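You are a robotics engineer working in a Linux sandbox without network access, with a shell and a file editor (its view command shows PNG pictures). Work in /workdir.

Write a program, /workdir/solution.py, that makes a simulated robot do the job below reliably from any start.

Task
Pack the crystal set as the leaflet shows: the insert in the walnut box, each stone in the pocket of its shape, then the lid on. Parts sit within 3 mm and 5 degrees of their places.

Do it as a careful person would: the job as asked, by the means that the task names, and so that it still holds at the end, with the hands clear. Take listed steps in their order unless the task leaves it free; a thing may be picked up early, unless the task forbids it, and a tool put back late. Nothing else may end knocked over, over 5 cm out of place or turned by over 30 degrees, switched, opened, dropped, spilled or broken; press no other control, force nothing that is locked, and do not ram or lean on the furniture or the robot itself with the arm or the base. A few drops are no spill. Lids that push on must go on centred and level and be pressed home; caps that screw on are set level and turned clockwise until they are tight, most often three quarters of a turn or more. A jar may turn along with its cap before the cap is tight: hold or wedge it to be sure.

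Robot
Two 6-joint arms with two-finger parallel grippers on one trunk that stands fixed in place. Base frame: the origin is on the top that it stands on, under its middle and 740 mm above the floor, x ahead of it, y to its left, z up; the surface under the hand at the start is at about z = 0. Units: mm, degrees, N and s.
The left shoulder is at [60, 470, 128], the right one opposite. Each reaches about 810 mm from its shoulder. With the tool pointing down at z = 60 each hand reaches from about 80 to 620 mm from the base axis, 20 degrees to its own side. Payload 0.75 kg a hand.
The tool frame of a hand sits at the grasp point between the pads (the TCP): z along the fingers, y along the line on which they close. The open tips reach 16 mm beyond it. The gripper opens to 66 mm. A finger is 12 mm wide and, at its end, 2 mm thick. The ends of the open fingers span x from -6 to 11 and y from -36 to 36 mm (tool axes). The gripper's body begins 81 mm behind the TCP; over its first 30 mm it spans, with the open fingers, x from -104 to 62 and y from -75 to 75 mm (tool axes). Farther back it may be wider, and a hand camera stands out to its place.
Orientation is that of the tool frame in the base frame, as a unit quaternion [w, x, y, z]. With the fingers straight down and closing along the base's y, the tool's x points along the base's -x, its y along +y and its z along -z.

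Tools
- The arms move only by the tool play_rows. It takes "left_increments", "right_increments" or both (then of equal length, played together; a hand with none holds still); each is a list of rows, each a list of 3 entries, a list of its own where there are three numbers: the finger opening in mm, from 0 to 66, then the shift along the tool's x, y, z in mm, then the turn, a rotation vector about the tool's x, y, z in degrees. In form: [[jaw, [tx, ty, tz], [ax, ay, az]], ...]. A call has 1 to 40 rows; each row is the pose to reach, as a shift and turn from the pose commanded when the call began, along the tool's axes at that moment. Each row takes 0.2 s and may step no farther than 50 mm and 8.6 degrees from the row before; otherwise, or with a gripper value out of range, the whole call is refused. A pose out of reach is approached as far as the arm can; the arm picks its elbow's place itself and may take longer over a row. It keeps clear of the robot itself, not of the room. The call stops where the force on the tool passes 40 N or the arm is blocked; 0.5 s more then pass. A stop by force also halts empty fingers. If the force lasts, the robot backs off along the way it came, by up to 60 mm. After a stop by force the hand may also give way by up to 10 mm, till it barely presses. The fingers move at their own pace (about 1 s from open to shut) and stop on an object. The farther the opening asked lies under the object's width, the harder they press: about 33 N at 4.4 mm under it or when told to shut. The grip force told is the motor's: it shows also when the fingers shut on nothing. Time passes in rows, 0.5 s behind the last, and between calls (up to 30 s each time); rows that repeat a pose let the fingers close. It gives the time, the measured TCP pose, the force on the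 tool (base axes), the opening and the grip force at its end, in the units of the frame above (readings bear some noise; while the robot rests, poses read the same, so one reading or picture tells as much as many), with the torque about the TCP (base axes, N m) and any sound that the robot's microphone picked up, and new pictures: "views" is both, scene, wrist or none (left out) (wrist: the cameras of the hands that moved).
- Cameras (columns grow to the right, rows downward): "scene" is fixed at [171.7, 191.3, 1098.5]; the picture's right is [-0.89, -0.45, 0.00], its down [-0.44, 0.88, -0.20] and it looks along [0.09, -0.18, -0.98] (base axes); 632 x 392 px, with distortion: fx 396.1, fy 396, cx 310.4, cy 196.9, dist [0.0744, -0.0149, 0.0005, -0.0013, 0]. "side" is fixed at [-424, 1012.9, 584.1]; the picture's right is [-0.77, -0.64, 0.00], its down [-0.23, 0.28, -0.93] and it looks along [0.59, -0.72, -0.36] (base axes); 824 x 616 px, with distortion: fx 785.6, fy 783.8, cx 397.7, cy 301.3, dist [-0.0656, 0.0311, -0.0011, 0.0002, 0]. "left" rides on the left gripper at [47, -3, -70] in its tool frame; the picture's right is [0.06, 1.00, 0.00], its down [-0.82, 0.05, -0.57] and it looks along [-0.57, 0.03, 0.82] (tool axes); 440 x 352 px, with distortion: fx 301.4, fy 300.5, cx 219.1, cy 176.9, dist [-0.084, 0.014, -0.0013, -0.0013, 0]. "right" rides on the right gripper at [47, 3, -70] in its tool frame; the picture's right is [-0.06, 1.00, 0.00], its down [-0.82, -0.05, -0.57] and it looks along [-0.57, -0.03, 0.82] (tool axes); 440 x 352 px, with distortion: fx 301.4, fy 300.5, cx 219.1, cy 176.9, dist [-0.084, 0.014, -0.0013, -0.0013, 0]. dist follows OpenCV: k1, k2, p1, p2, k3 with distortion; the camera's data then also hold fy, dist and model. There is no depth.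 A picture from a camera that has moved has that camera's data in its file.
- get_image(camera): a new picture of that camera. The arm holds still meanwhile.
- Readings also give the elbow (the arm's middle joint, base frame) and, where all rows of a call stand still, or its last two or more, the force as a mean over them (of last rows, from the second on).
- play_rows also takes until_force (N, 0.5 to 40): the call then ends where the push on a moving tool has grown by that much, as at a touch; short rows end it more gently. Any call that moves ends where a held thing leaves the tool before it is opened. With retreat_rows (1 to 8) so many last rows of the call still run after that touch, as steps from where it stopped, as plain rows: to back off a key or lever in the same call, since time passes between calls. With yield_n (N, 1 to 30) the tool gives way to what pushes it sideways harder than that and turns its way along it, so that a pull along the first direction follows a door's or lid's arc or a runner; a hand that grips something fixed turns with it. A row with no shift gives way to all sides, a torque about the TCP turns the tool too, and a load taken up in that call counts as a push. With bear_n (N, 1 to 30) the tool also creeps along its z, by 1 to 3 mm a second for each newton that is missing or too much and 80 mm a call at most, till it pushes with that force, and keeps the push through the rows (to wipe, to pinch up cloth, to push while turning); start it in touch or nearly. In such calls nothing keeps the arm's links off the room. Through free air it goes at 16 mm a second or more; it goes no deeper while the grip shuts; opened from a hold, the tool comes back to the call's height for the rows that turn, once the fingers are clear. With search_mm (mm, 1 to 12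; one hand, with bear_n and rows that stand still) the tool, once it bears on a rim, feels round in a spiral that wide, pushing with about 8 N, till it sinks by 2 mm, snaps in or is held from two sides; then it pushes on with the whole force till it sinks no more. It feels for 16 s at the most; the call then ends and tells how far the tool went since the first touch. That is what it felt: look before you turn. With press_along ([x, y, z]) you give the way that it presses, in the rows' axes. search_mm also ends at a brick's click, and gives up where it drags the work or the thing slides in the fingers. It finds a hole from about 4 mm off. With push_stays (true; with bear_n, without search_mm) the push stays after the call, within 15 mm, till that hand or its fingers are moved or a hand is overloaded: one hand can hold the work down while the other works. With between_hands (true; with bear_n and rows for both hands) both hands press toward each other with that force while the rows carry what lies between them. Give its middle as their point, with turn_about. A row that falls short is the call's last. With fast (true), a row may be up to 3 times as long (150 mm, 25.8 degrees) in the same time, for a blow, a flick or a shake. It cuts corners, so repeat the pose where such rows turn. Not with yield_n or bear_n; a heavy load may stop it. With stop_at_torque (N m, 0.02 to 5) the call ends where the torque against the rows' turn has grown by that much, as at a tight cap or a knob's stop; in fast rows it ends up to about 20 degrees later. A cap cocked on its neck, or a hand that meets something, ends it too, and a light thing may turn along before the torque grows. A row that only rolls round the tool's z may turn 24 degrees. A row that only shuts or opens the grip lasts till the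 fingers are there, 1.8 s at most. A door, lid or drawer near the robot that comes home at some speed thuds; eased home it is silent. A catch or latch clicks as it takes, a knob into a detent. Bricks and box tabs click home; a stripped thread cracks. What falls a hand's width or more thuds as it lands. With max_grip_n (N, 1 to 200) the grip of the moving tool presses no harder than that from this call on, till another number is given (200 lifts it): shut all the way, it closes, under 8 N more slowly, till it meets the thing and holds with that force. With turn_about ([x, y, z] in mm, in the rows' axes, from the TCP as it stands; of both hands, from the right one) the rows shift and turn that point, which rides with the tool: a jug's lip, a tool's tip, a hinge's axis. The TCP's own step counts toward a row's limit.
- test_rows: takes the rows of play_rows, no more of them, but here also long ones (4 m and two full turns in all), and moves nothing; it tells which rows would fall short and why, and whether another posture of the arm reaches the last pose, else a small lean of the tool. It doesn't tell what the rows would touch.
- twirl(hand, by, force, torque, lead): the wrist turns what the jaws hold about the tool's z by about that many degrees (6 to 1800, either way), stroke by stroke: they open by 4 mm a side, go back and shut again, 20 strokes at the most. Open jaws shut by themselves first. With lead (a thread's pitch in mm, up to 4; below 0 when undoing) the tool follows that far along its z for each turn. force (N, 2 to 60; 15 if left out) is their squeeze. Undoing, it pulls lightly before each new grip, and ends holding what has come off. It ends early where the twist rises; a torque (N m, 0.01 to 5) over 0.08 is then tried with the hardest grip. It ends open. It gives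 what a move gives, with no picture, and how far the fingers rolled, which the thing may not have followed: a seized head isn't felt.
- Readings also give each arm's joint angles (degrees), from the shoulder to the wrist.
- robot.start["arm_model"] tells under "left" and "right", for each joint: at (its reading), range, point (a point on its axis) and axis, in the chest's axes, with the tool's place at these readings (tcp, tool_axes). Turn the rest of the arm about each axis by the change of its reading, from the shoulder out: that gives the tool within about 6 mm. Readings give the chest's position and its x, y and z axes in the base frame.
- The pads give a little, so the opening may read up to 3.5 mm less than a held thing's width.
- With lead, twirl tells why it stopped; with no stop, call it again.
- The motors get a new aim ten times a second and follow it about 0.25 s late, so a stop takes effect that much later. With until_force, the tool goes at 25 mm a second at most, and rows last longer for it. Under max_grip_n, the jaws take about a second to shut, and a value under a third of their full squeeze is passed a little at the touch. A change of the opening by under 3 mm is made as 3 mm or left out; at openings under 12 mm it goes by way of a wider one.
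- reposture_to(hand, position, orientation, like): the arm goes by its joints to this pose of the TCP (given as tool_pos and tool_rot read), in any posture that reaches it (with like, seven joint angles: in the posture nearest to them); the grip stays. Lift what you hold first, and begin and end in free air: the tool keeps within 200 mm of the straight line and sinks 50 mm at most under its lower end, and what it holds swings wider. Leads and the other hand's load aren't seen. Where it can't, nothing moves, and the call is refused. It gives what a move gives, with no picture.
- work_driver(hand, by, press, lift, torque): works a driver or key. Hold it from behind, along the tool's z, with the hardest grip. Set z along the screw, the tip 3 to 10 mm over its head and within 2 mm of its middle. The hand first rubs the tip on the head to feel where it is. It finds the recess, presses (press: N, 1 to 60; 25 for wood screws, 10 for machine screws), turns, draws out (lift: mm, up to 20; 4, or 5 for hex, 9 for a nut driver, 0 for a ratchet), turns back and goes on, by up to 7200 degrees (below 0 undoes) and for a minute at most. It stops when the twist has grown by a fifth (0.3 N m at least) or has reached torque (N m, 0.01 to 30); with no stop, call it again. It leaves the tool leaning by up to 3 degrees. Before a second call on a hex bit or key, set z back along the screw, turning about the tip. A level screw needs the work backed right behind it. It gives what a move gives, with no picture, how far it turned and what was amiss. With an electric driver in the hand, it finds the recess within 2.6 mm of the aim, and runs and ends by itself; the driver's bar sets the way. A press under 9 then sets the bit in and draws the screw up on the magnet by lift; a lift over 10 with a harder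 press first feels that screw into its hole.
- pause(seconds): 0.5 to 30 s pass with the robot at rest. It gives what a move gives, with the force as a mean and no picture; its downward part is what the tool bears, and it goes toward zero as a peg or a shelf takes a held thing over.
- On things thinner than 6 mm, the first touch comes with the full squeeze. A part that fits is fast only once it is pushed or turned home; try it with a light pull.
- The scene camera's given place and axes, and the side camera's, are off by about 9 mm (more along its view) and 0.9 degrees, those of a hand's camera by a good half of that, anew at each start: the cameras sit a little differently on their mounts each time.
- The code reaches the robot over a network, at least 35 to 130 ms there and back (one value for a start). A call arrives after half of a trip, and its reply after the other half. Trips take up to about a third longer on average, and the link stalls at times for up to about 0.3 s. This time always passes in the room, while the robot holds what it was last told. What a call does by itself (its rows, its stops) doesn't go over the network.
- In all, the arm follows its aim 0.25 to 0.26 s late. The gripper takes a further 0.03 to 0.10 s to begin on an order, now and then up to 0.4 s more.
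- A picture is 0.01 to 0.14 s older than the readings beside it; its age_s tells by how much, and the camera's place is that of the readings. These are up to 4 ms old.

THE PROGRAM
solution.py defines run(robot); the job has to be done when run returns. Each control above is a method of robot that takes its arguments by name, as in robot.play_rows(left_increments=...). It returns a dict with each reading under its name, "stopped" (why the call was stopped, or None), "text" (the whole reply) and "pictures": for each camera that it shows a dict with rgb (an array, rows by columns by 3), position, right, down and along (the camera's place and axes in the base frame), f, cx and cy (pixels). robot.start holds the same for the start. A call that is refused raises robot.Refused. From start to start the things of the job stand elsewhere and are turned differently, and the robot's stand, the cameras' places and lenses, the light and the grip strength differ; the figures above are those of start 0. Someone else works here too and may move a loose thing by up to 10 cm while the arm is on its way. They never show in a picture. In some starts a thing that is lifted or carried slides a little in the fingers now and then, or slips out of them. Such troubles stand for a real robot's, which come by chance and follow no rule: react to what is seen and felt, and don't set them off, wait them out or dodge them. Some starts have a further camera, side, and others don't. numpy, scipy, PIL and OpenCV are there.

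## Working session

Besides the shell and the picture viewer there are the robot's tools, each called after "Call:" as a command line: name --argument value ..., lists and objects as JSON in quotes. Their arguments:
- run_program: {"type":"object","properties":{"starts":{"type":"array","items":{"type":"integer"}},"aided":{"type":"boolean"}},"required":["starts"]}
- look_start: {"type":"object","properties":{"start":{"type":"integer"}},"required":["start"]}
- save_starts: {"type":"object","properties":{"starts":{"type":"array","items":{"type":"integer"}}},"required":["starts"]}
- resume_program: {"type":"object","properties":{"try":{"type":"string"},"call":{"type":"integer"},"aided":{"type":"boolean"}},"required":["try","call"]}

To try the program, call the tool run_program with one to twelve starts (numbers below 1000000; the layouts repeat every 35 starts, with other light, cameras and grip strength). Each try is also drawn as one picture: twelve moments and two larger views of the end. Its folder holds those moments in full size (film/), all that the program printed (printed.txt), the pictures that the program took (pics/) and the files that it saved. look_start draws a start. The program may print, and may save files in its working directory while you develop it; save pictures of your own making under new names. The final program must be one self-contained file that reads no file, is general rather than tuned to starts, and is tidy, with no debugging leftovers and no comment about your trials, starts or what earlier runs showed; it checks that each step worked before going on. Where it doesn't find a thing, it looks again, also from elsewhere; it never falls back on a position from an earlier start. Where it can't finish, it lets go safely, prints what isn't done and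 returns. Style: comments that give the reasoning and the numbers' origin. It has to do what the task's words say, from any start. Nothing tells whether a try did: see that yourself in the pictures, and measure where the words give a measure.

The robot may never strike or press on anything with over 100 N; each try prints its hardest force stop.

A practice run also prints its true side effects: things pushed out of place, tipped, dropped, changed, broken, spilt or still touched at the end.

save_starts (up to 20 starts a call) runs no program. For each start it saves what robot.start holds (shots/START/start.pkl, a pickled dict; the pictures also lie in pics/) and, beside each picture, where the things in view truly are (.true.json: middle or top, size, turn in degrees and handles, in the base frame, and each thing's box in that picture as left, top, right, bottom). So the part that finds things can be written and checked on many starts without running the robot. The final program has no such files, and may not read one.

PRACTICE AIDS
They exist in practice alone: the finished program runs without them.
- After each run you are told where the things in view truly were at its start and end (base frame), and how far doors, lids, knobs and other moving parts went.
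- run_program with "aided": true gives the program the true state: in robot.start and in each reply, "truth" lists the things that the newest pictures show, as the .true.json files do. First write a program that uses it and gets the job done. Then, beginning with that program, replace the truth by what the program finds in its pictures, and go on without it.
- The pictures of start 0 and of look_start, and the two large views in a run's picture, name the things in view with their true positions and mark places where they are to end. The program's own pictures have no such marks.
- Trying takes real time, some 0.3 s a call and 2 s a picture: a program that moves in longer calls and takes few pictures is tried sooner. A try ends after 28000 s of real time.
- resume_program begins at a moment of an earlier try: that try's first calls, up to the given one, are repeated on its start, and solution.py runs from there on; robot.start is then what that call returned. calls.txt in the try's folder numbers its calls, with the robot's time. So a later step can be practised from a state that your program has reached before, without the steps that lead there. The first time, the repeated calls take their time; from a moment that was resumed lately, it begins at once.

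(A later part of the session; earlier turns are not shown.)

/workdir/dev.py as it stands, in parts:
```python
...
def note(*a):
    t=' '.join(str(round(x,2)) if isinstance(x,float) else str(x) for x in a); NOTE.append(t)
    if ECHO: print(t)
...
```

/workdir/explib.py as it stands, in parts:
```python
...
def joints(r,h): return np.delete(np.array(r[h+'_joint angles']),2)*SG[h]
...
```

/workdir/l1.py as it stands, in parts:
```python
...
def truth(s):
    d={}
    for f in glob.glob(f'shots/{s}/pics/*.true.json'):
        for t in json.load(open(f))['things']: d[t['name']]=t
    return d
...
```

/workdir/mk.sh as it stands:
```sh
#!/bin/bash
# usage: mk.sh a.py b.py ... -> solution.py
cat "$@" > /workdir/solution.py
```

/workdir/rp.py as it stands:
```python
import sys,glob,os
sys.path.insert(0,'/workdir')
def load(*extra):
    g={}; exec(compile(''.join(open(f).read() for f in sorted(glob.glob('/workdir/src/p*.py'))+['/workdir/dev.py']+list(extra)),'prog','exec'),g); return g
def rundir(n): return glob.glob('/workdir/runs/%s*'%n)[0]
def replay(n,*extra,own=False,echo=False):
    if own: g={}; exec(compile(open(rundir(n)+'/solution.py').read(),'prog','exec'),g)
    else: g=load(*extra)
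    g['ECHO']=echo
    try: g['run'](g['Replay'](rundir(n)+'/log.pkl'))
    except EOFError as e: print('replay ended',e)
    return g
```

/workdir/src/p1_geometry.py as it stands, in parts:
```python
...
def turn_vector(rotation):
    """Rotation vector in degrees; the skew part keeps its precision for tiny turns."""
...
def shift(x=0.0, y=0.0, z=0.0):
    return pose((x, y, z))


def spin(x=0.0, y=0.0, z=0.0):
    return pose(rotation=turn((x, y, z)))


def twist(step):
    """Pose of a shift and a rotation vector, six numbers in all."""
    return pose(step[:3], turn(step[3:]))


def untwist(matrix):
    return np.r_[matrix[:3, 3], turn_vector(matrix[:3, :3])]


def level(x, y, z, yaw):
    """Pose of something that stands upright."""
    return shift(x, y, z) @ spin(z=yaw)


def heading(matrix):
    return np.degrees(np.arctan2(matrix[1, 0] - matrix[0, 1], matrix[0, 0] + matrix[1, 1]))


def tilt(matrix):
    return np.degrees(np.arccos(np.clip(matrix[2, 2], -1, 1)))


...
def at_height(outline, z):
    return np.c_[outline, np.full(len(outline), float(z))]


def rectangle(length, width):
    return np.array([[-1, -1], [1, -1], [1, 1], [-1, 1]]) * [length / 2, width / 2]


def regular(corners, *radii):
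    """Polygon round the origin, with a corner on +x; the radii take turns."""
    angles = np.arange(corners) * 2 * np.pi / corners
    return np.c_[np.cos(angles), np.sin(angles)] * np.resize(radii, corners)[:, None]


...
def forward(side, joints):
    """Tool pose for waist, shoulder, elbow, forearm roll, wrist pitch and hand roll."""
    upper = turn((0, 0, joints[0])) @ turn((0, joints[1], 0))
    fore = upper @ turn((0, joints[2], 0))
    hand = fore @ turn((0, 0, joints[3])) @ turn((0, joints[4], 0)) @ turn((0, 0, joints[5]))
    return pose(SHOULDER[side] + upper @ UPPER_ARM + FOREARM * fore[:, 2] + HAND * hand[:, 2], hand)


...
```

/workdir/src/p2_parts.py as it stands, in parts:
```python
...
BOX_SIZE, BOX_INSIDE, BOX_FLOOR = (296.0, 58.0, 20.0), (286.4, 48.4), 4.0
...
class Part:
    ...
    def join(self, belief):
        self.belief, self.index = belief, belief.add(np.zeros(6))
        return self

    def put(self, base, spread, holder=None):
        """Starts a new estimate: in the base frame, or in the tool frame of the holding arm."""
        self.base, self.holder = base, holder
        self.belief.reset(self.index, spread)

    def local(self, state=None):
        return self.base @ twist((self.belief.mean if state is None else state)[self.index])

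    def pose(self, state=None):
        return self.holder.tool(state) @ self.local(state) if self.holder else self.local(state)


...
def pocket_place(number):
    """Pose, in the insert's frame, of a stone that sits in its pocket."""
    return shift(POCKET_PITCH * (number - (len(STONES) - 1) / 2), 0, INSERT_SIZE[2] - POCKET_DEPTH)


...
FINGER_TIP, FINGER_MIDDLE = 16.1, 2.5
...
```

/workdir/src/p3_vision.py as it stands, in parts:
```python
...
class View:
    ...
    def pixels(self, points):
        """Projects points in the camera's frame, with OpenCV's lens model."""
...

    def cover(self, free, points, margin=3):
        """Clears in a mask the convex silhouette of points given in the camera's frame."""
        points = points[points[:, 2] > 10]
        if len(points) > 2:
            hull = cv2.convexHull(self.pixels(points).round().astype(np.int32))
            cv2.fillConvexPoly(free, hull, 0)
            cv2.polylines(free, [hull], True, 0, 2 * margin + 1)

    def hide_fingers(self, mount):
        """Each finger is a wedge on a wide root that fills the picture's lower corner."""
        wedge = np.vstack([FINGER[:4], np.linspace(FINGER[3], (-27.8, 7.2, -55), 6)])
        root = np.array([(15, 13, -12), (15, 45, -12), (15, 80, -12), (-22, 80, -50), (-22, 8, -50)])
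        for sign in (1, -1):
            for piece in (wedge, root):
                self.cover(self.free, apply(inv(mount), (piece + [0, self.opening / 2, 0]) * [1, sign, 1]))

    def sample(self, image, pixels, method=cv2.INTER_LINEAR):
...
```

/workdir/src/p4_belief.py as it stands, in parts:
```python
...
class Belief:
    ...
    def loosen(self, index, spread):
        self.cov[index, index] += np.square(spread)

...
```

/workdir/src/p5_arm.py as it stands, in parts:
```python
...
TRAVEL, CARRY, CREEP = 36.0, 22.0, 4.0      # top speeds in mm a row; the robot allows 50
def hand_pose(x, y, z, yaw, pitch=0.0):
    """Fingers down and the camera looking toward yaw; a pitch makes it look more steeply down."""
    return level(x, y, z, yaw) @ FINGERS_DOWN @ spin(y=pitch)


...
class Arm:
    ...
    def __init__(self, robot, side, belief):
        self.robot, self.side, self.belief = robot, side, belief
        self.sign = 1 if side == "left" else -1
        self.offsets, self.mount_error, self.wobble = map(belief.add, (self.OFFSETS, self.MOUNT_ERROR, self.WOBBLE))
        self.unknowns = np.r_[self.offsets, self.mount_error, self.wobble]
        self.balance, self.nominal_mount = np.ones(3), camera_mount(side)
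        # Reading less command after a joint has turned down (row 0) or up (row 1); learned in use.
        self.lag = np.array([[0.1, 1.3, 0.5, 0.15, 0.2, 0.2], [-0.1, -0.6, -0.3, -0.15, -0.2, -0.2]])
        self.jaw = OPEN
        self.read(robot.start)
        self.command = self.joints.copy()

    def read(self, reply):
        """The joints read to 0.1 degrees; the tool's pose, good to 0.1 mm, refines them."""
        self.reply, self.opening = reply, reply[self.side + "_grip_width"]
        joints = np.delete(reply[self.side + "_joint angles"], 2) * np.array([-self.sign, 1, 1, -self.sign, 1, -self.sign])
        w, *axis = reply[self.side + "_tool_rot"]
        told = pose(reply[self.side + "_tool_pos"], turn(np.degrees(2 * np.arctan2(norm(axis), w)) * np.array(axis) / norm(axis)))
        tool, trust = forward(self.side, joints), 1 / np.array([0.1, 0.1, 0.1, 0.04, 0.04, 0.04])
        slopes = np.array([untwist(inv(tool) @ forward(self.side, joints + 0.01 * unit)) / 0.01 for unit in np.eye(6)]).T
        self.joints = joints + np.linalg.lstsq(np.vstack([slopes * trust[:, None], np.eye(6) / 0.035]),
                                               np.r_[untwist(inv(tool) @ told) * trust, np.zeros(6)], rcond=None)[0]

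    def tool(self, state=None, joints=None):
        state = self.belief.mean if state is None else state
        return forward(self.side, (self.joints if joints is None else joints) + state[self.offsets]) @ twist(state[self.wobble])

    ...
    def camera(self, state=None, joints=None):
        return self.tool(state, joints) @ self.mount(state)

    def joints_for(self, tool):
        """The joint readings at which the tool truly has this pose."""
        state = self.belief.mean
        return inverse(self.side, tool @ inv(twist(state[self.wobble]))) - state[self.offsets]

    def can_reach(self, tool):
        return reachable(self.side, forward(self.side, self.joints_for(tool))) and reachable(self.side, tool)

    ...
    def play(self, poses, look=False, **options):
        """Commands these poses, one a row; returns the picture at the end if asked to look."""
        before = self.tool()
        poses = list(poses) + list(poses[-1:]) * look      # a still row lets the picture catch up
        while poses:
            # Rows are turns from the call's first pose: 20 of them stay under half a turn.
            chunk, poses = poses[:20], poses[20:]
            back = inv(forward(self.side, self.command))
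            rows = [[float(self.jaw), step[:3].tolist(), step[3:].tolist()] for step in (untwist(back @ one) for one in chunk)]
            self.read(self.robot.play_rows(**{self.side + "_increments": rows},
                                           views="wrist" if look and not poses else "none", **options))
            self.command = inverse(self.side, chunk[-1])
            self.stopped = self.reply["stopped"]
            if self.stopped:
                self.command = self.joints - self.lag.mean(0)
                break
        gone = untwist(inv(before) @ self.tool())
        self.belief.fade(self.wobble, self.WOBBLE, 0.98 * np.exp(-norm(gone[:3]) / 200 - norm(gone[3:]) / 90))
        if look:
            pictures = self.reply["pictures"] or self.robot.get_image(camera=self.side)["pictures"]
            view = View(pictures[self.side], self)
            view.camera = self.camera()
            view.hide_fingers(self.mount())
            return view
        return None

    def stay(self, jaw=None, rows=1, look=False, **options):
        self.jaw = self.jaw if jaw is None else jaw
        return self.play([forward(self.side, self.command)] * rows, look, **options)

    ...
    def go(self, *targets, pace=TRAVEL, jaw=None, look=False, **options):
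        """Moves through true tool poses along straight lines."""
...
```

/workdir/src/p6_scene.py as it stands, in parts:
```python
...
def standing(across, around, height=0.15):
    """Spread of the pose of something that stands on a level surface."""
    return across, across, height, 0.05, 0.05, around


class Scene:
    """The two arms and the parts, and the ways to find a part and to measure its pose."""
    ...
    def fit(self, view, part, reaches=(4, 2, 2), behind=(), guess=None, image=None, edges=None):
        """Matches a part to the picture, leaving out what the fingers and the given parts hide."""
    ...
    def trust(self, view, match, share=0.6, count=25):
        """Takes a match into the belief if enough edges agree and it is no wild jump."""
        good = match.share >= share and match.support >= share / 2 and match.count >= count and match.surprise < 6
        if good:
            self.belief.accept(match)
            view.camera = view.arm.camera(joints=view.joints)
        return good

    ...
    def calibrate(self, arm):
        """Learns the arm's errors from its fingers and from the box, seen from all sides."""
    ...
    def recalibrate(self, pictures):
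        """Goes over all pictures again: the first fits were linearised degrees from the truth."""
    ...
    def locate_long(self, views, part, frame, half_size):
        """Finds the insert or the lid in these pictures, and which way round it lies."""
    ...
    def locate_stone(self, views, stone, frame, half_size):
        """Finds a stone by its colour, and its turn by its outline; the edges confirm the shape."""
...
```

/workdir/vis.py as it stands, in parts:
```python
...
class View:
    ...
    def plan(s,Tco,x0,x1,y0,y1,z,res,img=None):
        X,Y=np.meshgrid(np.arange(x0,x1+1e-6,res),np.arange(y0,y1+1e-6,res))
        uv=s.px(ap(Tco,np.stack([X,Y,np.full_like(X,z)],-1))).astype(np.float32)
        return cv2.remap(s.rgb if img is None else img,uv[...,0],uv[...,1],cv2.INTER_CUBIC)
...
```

```bash
cd /workdir && python3 - <<'E'
import re
p='src/p3_vision.py'; s=open(p).read()
old=s[s.index('    def cover(self'):s.index('    def hide_fingers')]
new='''    def cover(self, free, points, margin=3):
        """Clears in a mask the convex silhouette of points given in the camera's frame."""
        # The body is cut off just before the camera and round the picture, where the lens model ends.
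        front, back = points[points[:, 2] > 5][:, None], points[points[:, 2] <= 5]
        cuts = front + (back - front) * (front[..., 2:] - 5) / (front[..., 2:] - back[:, 2:])
        points = np.vstack([front[:, 0], cuts.reshape(-1, 3)])
        if len(points) > 2:
            hull = cv2.convexHull((points[:, :2] / points[:, 2:]).astype(np.float32))
            area, hull = cv2.intersectConvexConvex(hull, rectangle(1.9, 1.6).astype(np.float32))
            if area > 0:
                border = np.linspace(hull[:, 0], np.roll(hull[:, 0], -1, 0), 6, axis=1).reshape(-1, 2)
                border = [self.pixels(at_height(100 * border, 100)).round().astype(np.int32)]
                cv2.fillPoly(free, border, 0)
                cv2.polylines(free, border, True, 0, 2 * margin + 1)

'''
s=s.replace(old,new); open(p,'w').write(s)
p='src/p5_arm.py'; s=open(p).read()
s=s.replace('''        self.reply, self.opening = reply, reply[self.side + "_grip_width"]
''','''        self.reply, self.opening, self.force = reply, reply[self.side + "_grip_width"], np.array(reply[self.side + "_force"])
''').replace("self.command = self.joints - self.lag.mean(0)","self.command = self.joints.copy()")
open(p,'w').write(s)
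E
cat > xlib.py <<'E'
def grasp(x,y,z,yaw,pitch=0): return hand_pose(x,y,z,yaw,pitch)@shift(-FINGER_MIDDLE,0,-FINGER_TIP)
def err(A,B): return np.r_[A[:3,3]-B[:3,3],turn_vector(A[:3,:3]@B[:3,:3].T)]
def nudge(a,step,about,rows=1,**k):
    C=forward(a.side,a.command); about=about-a.tool()[:3,3]+C[:3,3]
    return a.play([pose(about)@twist(np.array(step,float)*(i+1)/rows)@pose(-about)@C for i in range(rows)],**k)
def soft(v,dead,top):
    n=norm(v); return v*(min(n+dead,top)/n if n>dead else 0)
def settle(a,goal,held=np.eye(4),tol=.8,tries=6,tag=''):
    for k in range(tries):
        P=a.tool()@held; e=err(P,goal); note('    settle',tag,k,e)
        if norm(e[:2])<tol and abs(e[2])<1.2 and norm(e[3:])<.8: return True
        nudge(a,-np.r_[soft(e[:2],.4,4),soft(e[2:3],.8,4),soft(e[3:],.4,2)*.6],P[:3,3])
def pick(s,a,p,G,opening,force):
    for h in(70,25):
        v=a.go(shift(z=h)@p.pose()@G,jaw=opening,look=True); s.belief.loosen(p.index,standing(.5,.5,0)); s.trust(v,s.fit(v,p))
    a.go(shift(z=2)@p.pose()@G,pace=8); settle(a,p.pose()@G,tol=1,tag='pick')
    v=a.stay(look=True); s.trust(v,s.fit(v,p))
    a.stay(0,rows=2,max_grip_n=force); note('  grip',p.name,a.opening,a.reply[a.side+'_grip_force'],a.force,err(a.tool(),p.pose()@G))
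    p.put(inv(a.tool())@p.pose(),(1.5,1.5,1,1,1,3),a)
    v=a.go(shift(z=30)@a.tool(),pace=8,look=True); s.trust(v,s.fit(v,p,(6,3,2,2))); note('  inhand',a.opening,untwist(p.local()@G))
def begin(robot):
    s=Scene(robot); L,R=s.left,s.right
    R.go(hand_pose(240,-400,220,20)); pl=s.calibrate(L)
    W=[L.go(hand_pose(*p),look=True) for p in [(250,60,240,0,10),(200,220,240,0,10),(250,390,240,0,10),(260,540,240,10,10)]]
    L.go(hand_pose(240,400,220,-20)); pr=s.calibrate(R); s.recalibrate({L:pl,R:pr})
    WR=[R.go(hand_pose(*p),look=True) for p in [(170,-160,200,0,12),(230,-290,200,0,12),(300,-400,200,50,12)]]
    R.go(hand_pose(240,-400,220,20))
    for v in W: v.camera=L.camera(joints=v.joints)
    print([s.locate_long(W,p,shift(350,250),(350,450)) for p in(s.insert,s.lid)],[s.locate_stone(WR,p,shift(320,-250),(250,250)) for p in s.stones])
    return s,L,R
SPOTS=np.vstack([[0,0],regular(6,1.3),regular(10,2.6),[0,0]])
def seatW(a,p,goal,depth,long=False,push=6):
    rest=a.force[2]; k=0; n=0; waits=0; top=0
    for step in range(70):
        P=p.pose(); e=err(P,goal); f=a.force[2]-rest; top=max(top,f); note('     W',step,k,e,a.force)
        inside=e[2]<depth-3
        if inside and (e[2]<-1 or f>push-1.5): return True,step,k,top
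        e[:2]-=SPOTS[k]; side=-soft(e[:2],.35,1.5); dz=-np.clip((push-f)/2.5,-1.5,2.5)
        rot=-np.r_[soft(e[3:5],.4,1)*.5,soft(e[5:],.12 if long else .5,.5)*.7]
        if inside: side*=0; rot*=0
        elif f<2.5 and e[2]>depth+.5:
            rest=.5*rest+.5*a.force[2] if e[2]>depth+2 and f<2 else rest
            if norm(e[:2])>.7 and waits<6: dz=-np.clip(e[2]-depth-2,0,2.5); waits+=e[2]<depth+3
        elif f>2.5:
            n+=1
            if norm(e[:2])<.5 or n>5:
                k+=1;n=0
                if k==len(SPOTS): break
        nudge(a,np.r_[side,dz,rot],P[:3,3])
    return False,step,k,top
def seatS(a,p,goal,depth,long=False):
    settle(a,shift(z=depth+2.5)@goal,p.local(),tol=1)
    a.stay(rows=2,bear_n=8,search_mm=4); note('     S',err(p.pose(),goal),a.force,a.reply['text'].split('chest axes')[1][60:].replace('\n',' | '))
    a.command=a.joints.copy()
    return err(p.pose(),goal)[2]<depth-3,0,0,a.force[2]
def trials(s,a,p,goalf,depth,plan,target,behind,long=False):
    rng=np.random.default_rng(5)
    for mode,off in plan:
        for h in(depth+25,depth+9):
            v=a.go(shift(z=h)@goalf()@inv(p.local()),pace=12,look=True); s.belief.loosen(p.index,[.5]*6 if h>depth+20 else [.1]*6); s.trust(v,s.fit(v,p,(6,3,2,2)))
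            s.belief.loosen(target.index,standing(.4,.1,0)); s.trust(v,s.fit(v,target,behind=[p]+behind))
        an=rng.uniform(0,6.28); goal=shift(off*np.cos(an),off*np.sin(an))@goalf(); h0=p.local()
        r={'W':seatW,'S':seatS}[mode](a,p,goal,depth,long)
        e=err(p.pose(),goalf()); v=a.stay(look=True); s.belief.loosen(p.index,[1]*6); ok=s.trust(v,s.fit(v,p,(6,3,2,2),edges=p.edges[p.edges['at'][:,2]>1]))
        note('  TRIAL',p.name,mode,off,r,e,'slip',ok,untwist(inv(h0)@p.local()))
        if (mode,off)==plan[-1]: break
        a.go(shift(z=depth+12)@a.tool(),pace=8)
E
cat > x4.py <<'E'
def experiment(robot):
    s,L,R=begin(robot); park=lambda a:a.go(hand_pose(240,400*a.sign,220,-20*a.sign))
    def long(I,goalf,z,depth,target,behind):
        G=[g for g in(grasp(0,0,z,0),grasp(0,0,z,180)) if L.can_reach(I.pose()@g) and L.can_reach(goalf()@g)][0]
        pick(s,L,I,G,66,20); Hd=inv(I.local()); up=75
        L.go(level(*I.pose()[:2,3],up,heading(I.pose()))@Hd,level(280,250,up,heading(I.pose()))@Hd,level(280,250,up,-90)@Hd,shift(z=55)@goalf()@Hd,pace=CARRY)
        trials(s,L,I,goalf,depth,[('W',.01),('W',.02),('W',1.5),('S',0.),('S',1.5),('W',1.6),('W',0.)],target,behind,True)
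        L.stay(66,rows=3)
    I=s.insert; long(I,lambda:s.box.pose()@shift(z=BOX_FLOOR+3),13,13,s.box,[])
    I.put(s.box.pose()@shift(z=BOX_FLOOR),(1.5,1.5,3,3,1,1))
    for h in(90,200):
        v=L.go(shift(z=h)@s.box.pose()@grasp(0,0,13,0),pace=15,look=True); s.trust(v,s.fit(v,I,(8,4,2,2))); s.trust(v,s.fit(v,s.box,behind=[I])); note('  insert',untwist(inv(s.box.pose())@I.pose()))
    park(L); done=[]
    for p in s.stones[:1:-1]:
        tgt=lambda: I.pose()@pocket_place(p.number)
        opts=[]
        for ang in p.grips:
            for fl in(0,180):
                for sym in range(0,360,p.period):
                    g=grasp(0,{'drop':-3,'heart':4.5}.get(p.name,0),10,ang-90+fl); P=[p.pose()@g,tgt()@spin(z=sym)@g]
                    if all(R.can_reach(shift(z=h)@t) for t in P for h in(0,70)): opts.append((sum(abs(R.joints_for(t)[5]) for t in P),g,sym))
        if not opts: note('unreachable',p.name); continue
        _,G,sym=min(opts,key=lambda o:o[0]); note('STONE',p.name,sym)
        R.go(shift(z=110)@p.pose()@G); pick(s,R,p,G,48,30); goalf=lambda:tgt()@spin(z=sym)
        R.go(level(*p.pose()[:2,3],62,heading(p.pose()))@inv(p.local()),shift(z=45)@goalf()@inv(p.local()),pace=CARRY)
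        trials(s,R,p,goalf,8,[('W',.01),('W',2.),('S',2.),('W',0.)],I,done)
        R.stay(R.opening+9,rows=3); p.put(goalf(),(1,1,3,2,2,3))
        v=R.go(shift(z=45)@R.tool(),pace=12,look=True); s.trust(v,s.fit(v,I,behind=[p]+done)); s.trust(v,s.fit(v,p,edges=p.edges[p.edges['at'][:,2]>1])); note('  placed',untwist(inv(goalf())@p.pose())); done.append(p)
        R.go(shift(z=50)@R.tool())
    park(R); long(s.lid,lambda:I.pose()@shift(z=16),16,6,s.box,[I]); L.go(shift(z=100)@L.tool(),pace=12,look=True); park(L)
E
./mk.sh src/p*.py dev.py xlib.py x4.py; python3 -c "
from rp import *
g=replay('007','xlib.py','x4.py'); print('\n'.join(g['NOTE'][-3:]))" 2>&1 | tail
```

```text
calls 29 pics 25 real 4 sim 81.5
replay ended diverged at 29
   fit223 c26 r box n=208 sh=1.00/1.00 su=0.3 [ 0.05 -0.02  0.09  0.01  0.03  0.  ]
   fit224 c26 r box n=208 sh=1.00/1.00 su=0.3 [ 0.05 -0.02  0.08  0.01  0.03  0.  ]
   fit225 c26 r box n=208 sh=1.00/1.00 su=0.3 [ 0.04 -0.02  0.09  0.01  0.03  0.  ]
```

Call:
run_program --starts '[17]' --aided true

```text
start 17: the program ran to its end; ended at 874 s after 639 calls; force stops 3, the hardest at 54 N; side effects: none; picture: runs/009_start17/film.png
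truly, at the start (base frame, mm): pocket insert middle [185.0, 260.0, 11.0], turned 9.0 degrees; jasper cube middle [312.0, -417.0, 15.0], turned -98.0 degrees; carnelian drop middle [284.0, -328.0, 15.0], turned -43.0 degrees; calcite star middle [197.0, -368.0, 15.0], turned -103.0 degrees; aventurine heart middle [398.0, -377.0, 15.0], turned -148.0 degrees; amazonite oval middle [224.0, -304.0, 15.0], turned -53.0 degrees; lapis diamond middle [254.0, -392.0, 15.0], turned -138.0 degrees; amethyst point middle [341.0, -353.0, 18.0], turned -93.0 degrees; walnut lid middle [384.0, 390.0, 17.0], turned -12.0 degrees; leaflet middle [521.0, -9.0, 133.0], turned -89.0 degrees; walnut box middle [224.0, -40.0, 10.0], turned -90.0 degrees; sorting tray middle [298.0, -373.0, 5.0], turned -113.0 degrees; barrel bead middle [208.0, -559.0, 22.0], turned -90.0 degrees
truly, at the end (base frame, mm): 
[True, True] [True, True, True, True, True, True, True]
calls 640 pics 164 real 586 sim 874.2
```

```bash
cd /workdir && grep -E "TRIAL|STOP|STONE|grip|inhand|insert \[|placed|  S " runs/009_start17/notes.txt | cut -c1-300
```

```text
  grip insert 0.0 4.0 [0.9 0.3 0.3] [-0.37  1.02 -1.77  0.33 -0.05 -0.28]
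  inhand 0.0 [-0.21 -1.06 -1.77  0.32  0.1  -0.28]
  TRIAL insert W 0.01 (True, 9, 0, np.float64(0.20000000000000018)) [ 1.32 -0.82 -3.03 -0.06 -0.12  0.02] slip False [ 0.  0.  0. -0.  0. -0.]
  TRIAL insert W 0.02 (True, 25, 0, np.float64(1.9359619140624997)) [-0.52 -1.07 -1.97 -0.35 -0.13 -0.17] slip False [ 0.  0.  0. -0.  0. -0.]
  TRIAL insert W 1.5 (True, 10, 0, np.float64(0.20000000000000018)) [ 0.27 -1.86 -1.44 -0.47  0.06 -0.31] slip False [ 0.  0.  0. -0.  0. -0.]
     S [ -9.34   2.46 -11.62  -0.78  -0.25  -0.21] [  3.  -10.1   7.8] 
  TRIAL insert S 0.0 (np.True_, 0, 0, np.float64(7.8)) [ -9.34   2.46 -11.62  -0.78  -0.25  -0.21] slip False [ 0.  0.  0. -0.  0. -0.]
     S [ -1.41  -6.56 -11.27  -2.09  -0.89   0.69] [-2.9 11.1 10. ] 
  TRIAL insert S 1.5 (np.True_, 0, 0, np.float64(10.0)) [  0.    -6.06 -11.27  -2.09  -0.89   0.69] slip False [ 0.  0.  0. -0.  0. -0.]
  TRIAL insert W 1.6 (True, 17, 0, np.float64(1.275)) [ 0.42 -0.46 -1.76 -1.8  -0.45  0.15] slip False [ 0.  0.  0. -0.  0. -0.]
  TRIAL insert W 0.0 (True, 23, 0, np.float64(2.0671875)) [ 0.23 -2.66 -2.62 -0.16 -0.16 -0.14] slip False [ 0.  0.  0. -0.  0. -0.]
  insert [ 0. -0.  4.  0. -0. -0.]
  insert [ 0. -0.  4.  0. -0. -0.]
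STONE amethyst 180
  grip amethyst 20.5 30.6 [0.  0.9 6.7] [-0.74  0.48 -1.26  0.14  0.06  0.25]
  inhand 20.5 [-0.62 -0.05 -1.56 -0.1   0.84  0.07]
  TRIAL amethyst W 0.01 (True, 12, 0, np.float64(0.5)) [ 0.91  0.87 -2.05  0.32 -0.26  0.45] slip True [ 0.2  -0.06 -0.28 -0.27  0.07  0.05]
  TRIAL amethyst W 2.0 (True, 10, 0, np.float64(0.8999999999999999)) [ 2.32  0.66 -2.77 -0.11 -0.13 -0.11] slip True [ 0.15 -0.05 -0.12 -0.18 -0.13 -0.05]
     S [-10.02   0.59 -18.35  -0.2   -0.18   0.08] [-3.1 -7.8  9. ] , 1.0]]
  TRIAL amethyst S 2.0 (np.True_, 0, 0, np.float64(9.0)) [-12.01   0.4  -18.35  -0.2   -0.18   0.08] slip True [ 0.27  0.02 -0.32 -0.11  0.36 -0.13]
  TRIAL amethyst W 0.0 (True, 7, 0, np.float64(1.2)) [ 0.94 -0.09 -1.5   0.56 -0.34  0.43] slip True [ 0.18 -0.03 -0.2  -0.16 -0.    0.07]
  placed [ 0.  0.  0. -0.  0. -0.]
STONE diamond 180
  grip diamond 18.5 31.0 [-1.2  1.1  3.9] [-0.37  0.1  -1.02 -0.06  0.5  -0.28]
  inhand 18.5 [-0.67  0.02 -0.6   0.09 -0.48  0.01]
  TRIAL diamond W 0.01 (True, 63, 11, np.float64(10.75)) [-2.15  1.98  4.91  0.11  0.2   0.11] slip True [ 0.04 -0.33 -0.37  0.42  0.35  0.34]
  TRIAL diamond W 2.0 (True, 27, 3, np.float64(11.325000000000001)) [-2.49 -1.11  4.93 -0.04  0.16 -0.39] slip True [ 0.13  0.1   0.07  0.35 -0.27  0.05]
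     S [ 1.34  4.11  0.73  1.03 -0.22  0.24] [1.6 7.7 7.3] , 1.0]]
  TRIAL diamond S 2.0 (np.True_, 0, 0, np.float64(7.3)) [-0.65  3.92  0.73  1.03 -0.22  0.24] slip True [ 0.16  0.12  0.09  0.39 -0.33  0.05]
  TRIAL diamond W 0.0 (True, 7, 0, np.float64(6.300000000000001)) [ 0.33 -3.58  0.32  0.24 -0.02 -0.03] slip True [ 0.06  0.12  0.13  0.22 -0.33  0.13]
  placed [-0.  0.  0. -0.  0. -0.]
STONE oval 180
  grip oval 17.5 30.5 [-1.  -1.9 -0.5] [ 0.27  1.42  1.98 -0.17  0.12 -0.22]
  inhand 17.5 [ 0.71 -0.26  2.41 -0.45  0.24  0.08]
  TRIAL oval W 0.01 (True, 7, 0, np.float64(6.8999999999999995)) [ 1.24  3.15  2.45  0.66 -0.3   0.02] slip True [ 0.03 -0.11 -0.14 -0.19 -0.05  0.15]
  TRIAL oval W 2.0 (True, 6, 0, np.float64(6.3)) [ 0.48 -1.77  1.29 -0.31  0.1  -0.  ] slip True [ 0.06 -0.15 -0.07 -0.27 -0.11  0.14]
     S [  3.04  -6.2  -20.51   0.64   0.39   0.47] [-1.1  5.9  7.5] 
  TRIAL oval S 2.0 (np.True_, 0, 0, np.float64(7.5)) [  1.05  -6.39 -20.51   0.64   0.39   0.47] slip True [ 0.07 -0.2   0.23 -0.75 -0.15  0.26]
  TRIAL oval W 0.0 (True, 10, 0, np.float64(6.99375)) [ 0.05  0.19  0.61  0.18 -0.06  0.48] slip False [-0.  0. -0.  0.  0.  0.]
  placed [-0.  0.  0. -0.  0. -0.]
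STONE heart 0
  grip heart 26.4 31.2 [0.1 0.5 6.1] [-0.74  1.29 -1.19 -0.11 -0.34 -0.41]
  inhand 26.4 [-1.6  -0.07 -0.58  0.31  0.59 -0.61]
  TRIAL heart W 0.01 (True, 7, 0, np.float64(1.4500000000000002)) [ 0.09  0.55 -2.16 -0.13 -0.03 -0.27] slip True [ 0.11 -0.1   0.1  -0.12 -0.29 -0.13]
  TRIAL heart W 2.0 (True, 7, 0, np.float64(1.1)) [ 1.02 -1.83 -1.95 -0.38  0.09 -0.03] slip True [ 0.01 -0.11  0.1  -0.14 -0.   -0.1 ]
     S [  7.88  -3.81 -20.83   1.13  -0.31   0.26] [3.9 7.2 8.9] 
  TRIAL heart S 2.0 (np.True_, 0, 0, np.float64(8.9)) [  5.89  -3.99 -20.83   1.13  -0.31   0.26] slip True [-0.04  0.09  0.32 -0.   -0.11  0.17]
  TRIAL heart W 0.0 (True, 8, 0, np.float64(1.5)) [ 0.25 -0.23 -1.34  0.15 -0.27  0.14] slip True [ 0.07 -0.07  0.07 -0.08 -0.21  0.1 ]
  placed [ 0.  0.  0.  0. -0. -0.]
STONE star 120
  grip star 29.4 31.1 [-0.3 -0.3  9.7] [ 0.2  -0.35 -1.38 -0.03 -0.05 -0.07]
  inhand 29.4 [-0.35  0.04 -1.26  0.55 -0.48  0.21]
  TRIAL star W 0.01 (True, 6, 0, np.float64(0.5)) [-0.55  1.19 -2.93  0.17 -0.16 -0.27] slip True [-0.07 -0.24  0.11 -0.6  -0.03  0.04]
  TRIAL star W 2.0 (True, 22, 0, np.float64(1.927734375)) [ 0.3  -2.16 -2.37 -0.09 -0.06  0.17] slip True [ 0.02 -0.23  0.14 -0.52 -0.34  0.18]
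     S [ 10.9    0.17 -20.99   2.19  -0.85   0.67] [2.7 8.1 8.9] 
  TRIAL star S 2.0 (np.True_, 0, 0, np.float64(8.9)) [  8.91  -0.02 -20.99   2.19  -0.85   0.67] slip True [-0.46 -0.26  0.52 -1.12  0.83 -0.2 ]
  TRIAL star W 0.0 (True, 7, 0, np.float64(0.8)) [ 0.06  1.12 -1.83  0.21 -0.03 -0.35] slip True [ 0.09 -0.13 -0.03 -0.37  0.05  0.43]
  placed [-0.  0.  0. -0.  0.  0.]
  STOP 534 stopped in row 4 (left hand): the force on the tool passed its limit at 52 N (the readings are from after the stop); the commanded pose is now the measured one
  STOP 535 stopped in row 6 (left hand): the force on the tool passed its limit at 54 N (the readings are from after the stop); the commanded pose is now the measured one
  STOP 543 stopped in row 1 (left hand): the force on the tool passed its limit at 40 N (the readings are from after the stop); the commanded pose is now the measured one
  grip lid 20.5 1.0 [ 0.7 -1.1  3.7] [-4.3   0.25 25.35 -0.05  0.79  0.77]
  inhand 0.0 [-4.6   0.71 25.29 -0.22 -0.76  0.77]
  TRIAL lid W 0.01 (True, 6, 0, np.float64(0.17500000000000004)) [-0.03  1.11 -1.16  0.   -0.05  0.09] slip False [ 0.  0. -0.  0. -0.  0.]
  TRIAL lid W 0.02 (True, 15, 0, np.float64(2.18125)) [ 1.11 -3.92 -2.76 -0.83 -0.28 -0.05] slip False [ 0.  0. -0.  0. -0.  0.]
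  TRIAL lid W 1.5 (True, 18, 0, np.float64(2.033984375)) [-0.99 -0.58 -1.32 -0.46 -0.18  0.03] slip False [ 0.  0. -0.  0. -0.  0.]
  STOP 605 stopped in row 2 (left hand): it sank and bears again, or is held from two sides; the commanded pose is now the measured one
     S [ -3.82  -1.56 -60.54  -0.56   0.3   -0.26] [-0.3  0.3  0.2] so far: 3, the hardest at 54 N | stopped in row 2 (left hand): it sank and bears again, or is held from two sides; the commanded pose is now the measured one
  TRIAL lid S 0.0 (np.True_, 0, 0, np.float64(0.2)) [ -3.82  -1.56 -60.54  -0.56   0.3   -0.26] slip False [ 0.  0. -0.  0. -0.  0.]
     S [-13.43  -3.12 -60.46  -1.13  -1.11  -0.85] [1.9 6.1 4.6] so far: 3, the hardest at 54 N
  TRIAL lid S 1.5 (np.True_, 0, 0, np.float64(4.6)) [-12.02  -2.62 -60.46  -1.13  -1.11  -0.85] slip False [ 0.  0. -0.  0. -0.  0.]
  TRIAL lid W 1.6 (True, 8, 0, np.float64(0.19999999999999996)) [-1.66  0.62 -1.27 -0.32 -0.1  -0.25] slip False [ 0.  0. -0.  0. -0.  0.]
  TRIAL lid W 0.0 (True, 3, 0, np.float64(0.6000000000000001)) [ 0.89  0.31 -3.01  0.09  0.05  0.1 ] slip False [ 0.  0. -0.  0. -0.  0.]
```

View /workdir/runs/009_start17/film.png

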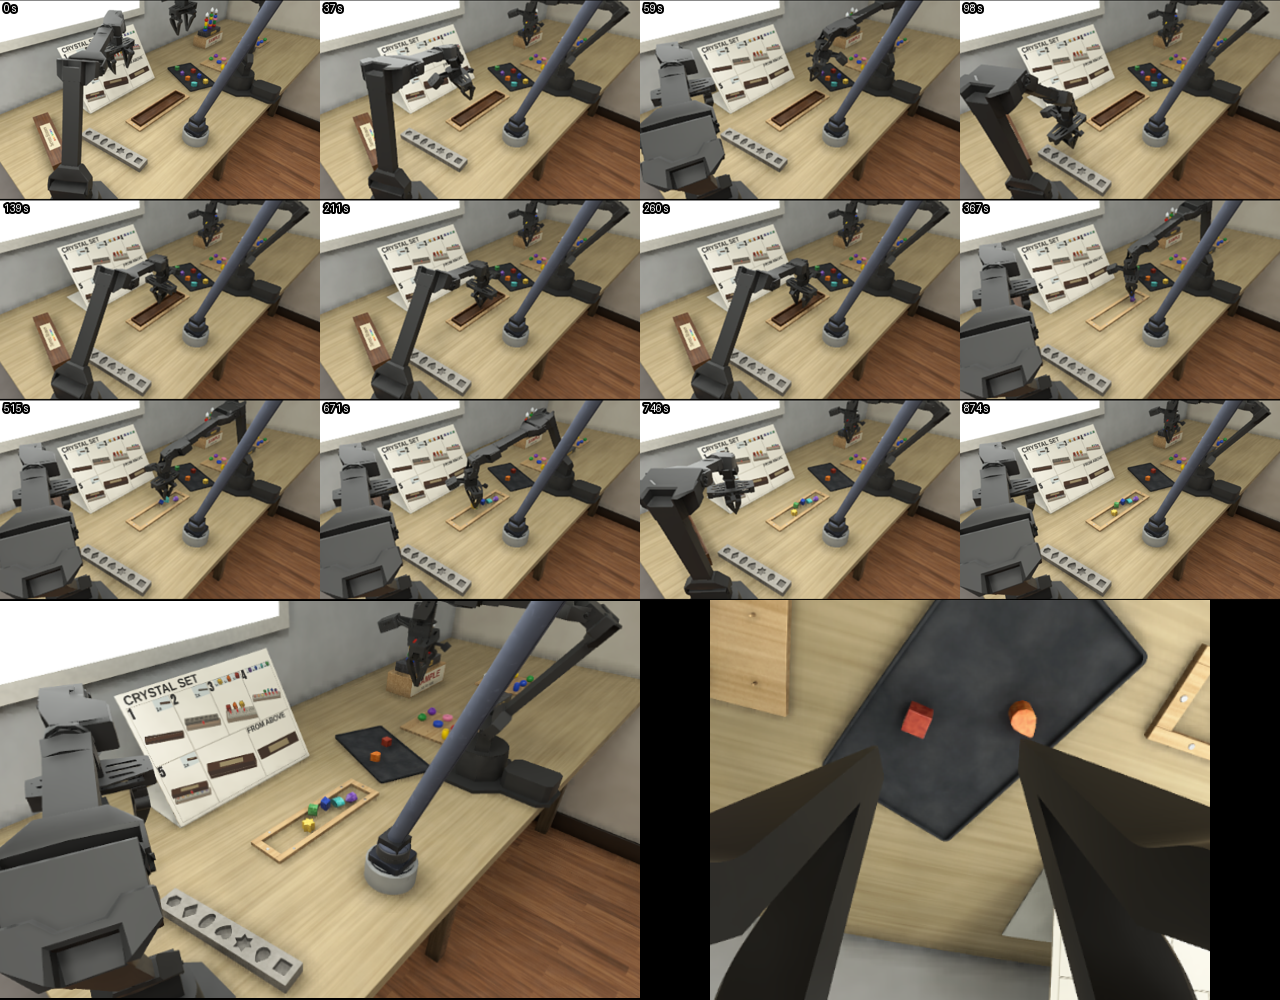

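```bash
cd /workdir && cat > tr.py <<'E'
import sys,pickle,numpy as np
from rp import rundir
L=pickle.load(open(rundir(sys.argv[1])+'/log.pkl','rb')); last={}; thr=float(sys.argv[2]) if len(sys.argv)>2 else 5
for i,(n,k,r) in enumerate(L):
    for t in r.get('truth') or []:
        nm=t['name']
        if 'bead' in nm or 'leaflet' in nm: continue
        p=np.array(t.get('middle',t.get('top')))
        if nm in last and np.linalg.norm(p-last[nm][1])>thr and (len(sys.argv)<4 or sys.argv[3] in nm): print(i,r['time'],nm,'c',last[nm][0],last[nm][1],'->',p,t.get('turn'),'L',r['left_tool_pos'],'R',r['right_tool_pos'])
        last[nm]=(i,p)
E
python3 -c "
import pickle
L=pickle.load(open('/workdir/runs/009_start17/log.pkl','rb')); print(L[0][2]['truth'][:2])"; python3 tr.py 009 8 insert | head; python3 tr.py 009 8 box | head -5;  python3 tr.py 007 8 insert | head -3; grep -n "insert" runs/009_start17/notes.txt | head -12 | cut -c1-150
```

```text
[{'name': 'pocket insert', 'centre': [185.0, 260.0, 11.0], 'size': [285.0, 47.0, 22.0], 'yaw': 9.0, 'tilt': 0, 'foot_top_z': [0.0, 22.0]}, {'name': 'jasper cube', 'centre': [312.0, -417.0, 15.0], 'size': [21.0, 21.0, 21.0], 'yaw': -98.0, 'tilt': 0, 'foot_top_z': [4.0, 25.0]}]
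227:   fit226 c30 l insert n=99 sh=0.22/0.01 su=0.7 [-1.28  6.    0.07 -0.01 -0.    1.24]
228:   fit227 c30 l insert n=106 sh=0.24/0.06 su=1.0 [-6.37  5.84 -0.03 -0.    0.01  1.23]
229:   fit228 c30 l insert n=98 sh=0.21/0.02 su=0.7 [ 1.16 -6.01  0.07  0.01 -0.    1.24]
230:   fit229 c30 l insert n=108 sh=0.24/0.07 su=1.0 [ 6.88 -5.82 -0.03 -0.   -0.01  1.23]
231:   fit230 c30 l insert n=56 sh=0.28/0.12 su=0.8 [-7.27  0.26  0.36 -0.04  0.02  0.89]
232:   fit231 c30 l insert n=62 sh=0.31/0.15 su=1.1 [-4.5   9.94 -0.06  0.02  0.    1.15]
233:   fit232 c30 l insert n=59 sh=0.27/0.16 su=0.6 [ 5.22 -0.4   0.32  0.03 -0.02  0.82]
234:   fit233 c30 l insert n=65 sh=0.30/0.21 su=1.1 [ 4.15 -9.85 -0.19 -0.03 -0.    1.14]
235:   fit234 c30 l insert n=283 sh=1.00/1.00 su=0.4 [-2.06 -0.9  -0.17 -0.01 -0.01  0.35]
236:   fit235 c30 l insert n=283 sh=1.00/1.00 su=0.4 [-2.06 -0.9  -0.16 -0.01 -0.02  0.35]
237:   fit236 c30 l insert n=155 sh=0.55/0.38 su=0.3 [ 2.16  0.93  0.12 -0.    0.02  0.36]
238:   fit237 c30 l insert n=156 sh=0.56/0.38 su=0.3 [ 2.16  0.94  0.12 -0.    0.02  0.36]Traceback (most recent call last):
  File "/workdir/tr.py", line 9, in <module>
    if nm in last and np.linalg.norm(p-last[nm][1])>thr and (len(sys.argv)<4 or sys.argv[3] in nm): print(i,r['time'],nm,'c',last[nm][0],last[nm][1],'->',p,t.get('turn'),'L',r['left_tool_pos'],'R',r['right_tool_pos'])
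                                     ~^~~~~~~~~~~~
TypeError: unsupported operand type(s) for -: 'NoneType' and 'NoneType'
Traceback (most recent call last):
  File "/workdir/tr.py", line 9, in <module>
    if nm in last and np.linalg.norm(p-last[nm][1])>thr and (len(sys.argv)<4 or sys.argv[3] in nm): print(i,r['time'],nm,'c',last[nm][0],last[nm][1],'->',p,t.get('turn'),'L',r['left_tool_pos'],'R',r['right_tool_pos'])
                                     ~^~~~~~~~~~~~
TypeError: unsupported operand type(s) for -: 'NoneType' and 'NoneType'
Traceback (most recent call last):
  File "/workdir/tr.py", line 9, in <module>
    if nm in last and np.linalg.norm(p-last[nm][1])>thr and (len(sys.argv)<4 or sys.argv[3] in nm): print(i,r['time'],nm,'c',last[nm][0],last[nm][1],'->',p,t.get('turn'),'L',r['left_tool_pos'],'R',r['right_tool_pos'])
                                     ~^~~~~~~~~~~~
TypeError: unsupported operand type(s) for -: 'NoneType' and 'NoneType'
```

```bash
cd /workdir && sed -i "s/p=np.array(t.get('middle',t.get('top')))/p=np.array(t['centre'])/; s/t.get('turn')/t['yaw'],t['tilt']/" tr.py; python3 tr.py 009 8 insert | head; python3 tr.py 009 8 box | head -3;  python3 tr.py 007 8 insert | head -3; grep -n "l insert" runs/009_start17/notes.txt | sed -n 13,18p | cut -c1-150
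```

```text
32 91.0 pocket insert c 31 [185. 260.  11.] -> [114. 313.  11.] 10.0 0 L [187.2, 261.9, 54.8] R [233.4, -397.7, 218.5]
162 263.1 walnut box c 161 [224. -41.  10.] -> [222. -41.  93.] -90.0 4 L [225.0, -37.9, 114.5] R [232.0, -397.2, 219.5]
163 265.1 walnut box c 162 [222. -41.  93.] -> [220. -34. 181.] -91.0 3 L [223.2, -31.1, 203.1] R [232.0, -397.2, 219.5]
164 269.1 walnut box c 163 [220. -34. 181.] -> [234. 394. 196.] -21.0 6 L [234.6, 395.4, 219.2] R [232.0, -397.2, 219.5]
41 100.5 pocket insert c 40 [185. 257.  11.] -> [186. 255.  41.] 10.0 0 L [189.2, 260.4, 59.2] R [232.3, -398.0, 218.3]
42 105.1 pocket insert c 41 [186. 255.  41.] -> [274. 244.  66.] -49.0 1 L [275.9, 246.2, 84.0] R [232.2, -398.1, 218.3]
44 111.8 pocket insert c 43 [273. 245.  66.] -> [223. -40.  71.] -90.0 1 L [225.8, -36.1, 88.3] R [232.2, -398.2, 218.4]
251:   fit250 c31 l insert n=310 sh=1.00/1.00 su=1.7 [ 0.99 -0.95 -0.08 -0.02 -0.12  0.12]
252:   fit251 c32 l insert n=44 sh=0.14/0.05 su=0.1 [ 0.08 -0.02  0.02 -0.   -0.    0.  ]
255:   fit252 c35 l insert n=11 sh=0.04/0.02 su=0.2 [ 0.04  0.08  0.01 -0.    0.    0.03]
257:   fit253 c37 l insert n=21 sh=0.21/0.02 su=0.4 [-0.49  0.36 -0.11 -0.07  0.03 -0.09]
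259:   fit254 c41 l insert n=7 sh=0.07/0.00 su=0.3 [-0.4   0.05  0.03  0.04 -0.06  0.21]
261:   fit256 c42 l insert n=6 sh=0.06/0.00 su=1.2 [ 0.68  0.3   0.65 -0.02 -0.85  1.33]
```

```bash
cd /workdir
cat l1.py | head -12; python3 - <<'E'
import sys,io,contextlib,numpy as np
with contextlib.redirect_stdout(io.StringIO()):
    from l1 import truth
rows=[]
for s in range(35):
    T=truth(s); lf=T['leaflet']; c=np.array(lf['centre']); 
    if s<2: print(lf)
    a=np.radians(lf['yaw']); u=np.array([np.cos(a),np.sin(a)]); n=np.array([-u[1],u[0]])
    best=[]
    for k,t in T.items():
        if any(w in k for w in('bead','leaflet','tray')): continue
        d=np.array(t['centre'])[:2]-c[:2]; al=max(abs(d@u)-lf['size'][0]/2,0)
        best.append((round(float(np.hypot(al,d@n))),k.split()[-1],round(al),t['centre'][:2]))
    best.sort(); sh=np.array([60,470])
    rows.append((best[0][0],s,c[:2],lf['yaw'],best[0],[ (k.split()[-1],round(float(np.linalg.norm(np.array(T[k]['centre'][:2])-sh))),round((T[k]['yaw']-np.degrees(np.arctan2(*(np.array(T[k]['centre'][:2])-sh)[::-1]))+90)%180-90)) for k in('pocket insert','walnut lid')]))
for r in sorted(rows,key=lambda r:r[0])[:9]: print(r[1:5])
print(sorted([(x[1],x[2],x[0],r[1]) for r in rows for x in r[5]])[-9:]); print(sorted([(x[1],x[2],x[0],r[1]) for r in rows for x in r[5]])[:4])
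E
python3 - <<'E'
import pickle,glob
for f in sorted(glob.glob('/workdir/runs/*/log.pkl')):
    try: L=pickle.load(open(f,'rb'))
    except Exception as e: continue
    seen=0
    for e in L:
        r=e[2] if isinstance(e,tuple) and len(e)>2 and isinstance(e[2],dict) else e if isinstance(e,dict) else {}
        t=r.get('text','')
        if 'short' in t or 'reach' in t:
            print(f,r.get('stopped'),'|',[l for l in t.split('\n') if 'short' in l or 'reach' in l]); seen+=1
            if seen>1: break
E
grep -rh "short" /workdir/runs/00[1-5]*/printed.txt /workdir/runs/00[1-5]*/calls.txt | head -3 | cut -c1-300
```

```text
import json,glob
from vis2 import *
def truth(s):
    d={}
    for f in glob.glob(f'shots/{s}/pics/*.true.json'):
        for t in json.load(open(f))['things']: d[t['name']]=t
    return d
if __name__=='__main__':
    ims=[];names=set()
    for s in range(35):
        im=np.full((230,280,3),255,np.uint8); f=lambda p:(np.c_[(650-p[:,1])*.22,(760-p[:,0])*.28/.28*.22+20]*16).astype(np.int32)
        d=truth(s); names|=set(d)
{'name': 'leaflet', 'centre': [628.0, 10.0, 133.0], 'size': [420.0, 193.0, 265.0], 'yaw': -90.0, 'tilt': 0, 'foot_top_z': [0.0, 265.0], 'box': [-11, 199, 272, 361]}
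{'name': 'leaflet', 'centre': [582.0, -68.0, 133.0], 'size': [420.0, 193.0, 265.0], 'yaw': -86.0, 'tilt': 0, 'foot_top_z': [0.0, 265.0], 'box': [-11, 172, 239, 362]}
{'stopped': None, 'text': 'left hand would fall short: row 2 (row 2: the arm is stretched; short by 539.0 mm and 0.0 degrees; no clear posture reaches the last pose from here)', 'left hand would fall short': 'row 2 (row 2: the arm is stretched; short by 539.0 mm and 0.0 degrees; no clear posture reaTraceback (most recent call last):
  File "<stdin>", line 6, in <module>
KeyError: 'leaflet'
```

```bash
cd /workdir && python3 - <<'E'
import sys,io,contextlib,numpy as np
from l1 import truth
rows=[]
for s in range(35):
    T=truth(s)
    if 'leaflet' not in T: print('no leaflet',s); continue
    lf=T['leaflet']; c=np.array(lf['centre'])
    a=np.radians(lf['yaw']); u=np.array([np.cos(a),np.sin(a)]); n=np.array([-u[1],u[0]])
    best=[]
    for k,t in T.items():
        if any(w in k for w in('bead','leaflet','tray')): continue
        d=np.array(t['centre'])[:2]-c[:2]; al=max(abs(d@u)-lf['size'][0]/2,0)
        best.append((round(float(np.hypot(al,d@n))),k.split()[-1],round(al),t['centre'][:2]))
    best.sort(); sh=np.array([60,470])
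    rows.append((best[0][0],s,c[:2].tolist(),lf['yaw'],best[0],[ (k.split()[-1],round(float(np.linalg.norm(np.array(T[k]['centre'][:2])-sh))),round((T[k]['yaw']-np.degrees(np.arctan2(*(np.array(T[k]['centre'][:2])-sh)[::-1]))+90)%180-90)) for k in('pocket insert','walnut lid') if k in T]))
for r in sorted(rows,key=lambda r:r[0])[:9]: print(r[1:5])
print(sorted([(x[1],x[2],x[0],r[1]) for r in rows for x in r[5]])[-9:]); print(sorted([(x[1],x[2],x[0],r[1]) for r in rows for x in r[5]])[:4])
E
grep -l "short" runs/00[1-5]*/* 2>/dev/null | head; grep -h "fell short\|falls short\|fall short" runs/00[1-5]*/printed.txt | head -3 | cut -c1-400
```

```text
no leaflet 12
(29, [567.0, -69.0], -89.0, (138, 'insert', 96, [462.0, 235.0]))
(28, [573.0, 69.0], -93.0, (144, 'lid', 114, [501.0, 397.0]))
(25, [617.0, -4.0], -90.0, (146, 'insert', 0, [471.0, 170.0]))
(9, [543.0, -33.0], -90.0, (154, 'heart', 62, [402.0, -305.0]))
(5, [558.0, -10.0], -98.0, (156, 'heart', 0, [375.0, -191.0]))
(18, [632.0, -69.0], -90.0, (158, 'heart', 0, [474.0, -269.0]))
(6, [622.0, 88.0], -92.0, (167, 'insert', 0, [458.0, 164.0]))
(26, [593.0, 86.0], -91.0, (167, 'lid', 104, [468.0, 402.0]))
(24, [554.0, -73.0], -98.0, (169, 'heart', 0, [360.0, -239.0]))
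[(516, -13, 'insert', 9), (518, -58, 'insert', 32), (519, -35, 'insert', 10), (529, -32, 'insert', 16), (543, -58, 'insert', 18), (544, -23, 'insert', 14), (544, -22, 'insert', 22), (549, -15, 'insert', 8), (574, -48, 'insert', 2)]
[(235, 33, 'insert', 15), (236, -62, 'lid', 15), (239, 39, 'lid', 2), (244, 68, 'insert', 17)]
runs/003_start16/log.pkl
runs/003_start16/printed.txt
{'stopped': None, 'text': 'left hand would fall short: row 2 (row 2: the arm is stretched; short by 539.0 mm and 0.0 degrees; no clear posture reaches the last pose from here)', 'left hand would fall short': 'row 2 (row 2: the arm is stretched; short by 539.0 mm and 0.0 degrees; no clear posture reaches the last pose from here)', 'truth': [{'name': 'pocket insert', 'centre': [359.0, 33.0, 11.0], '
```

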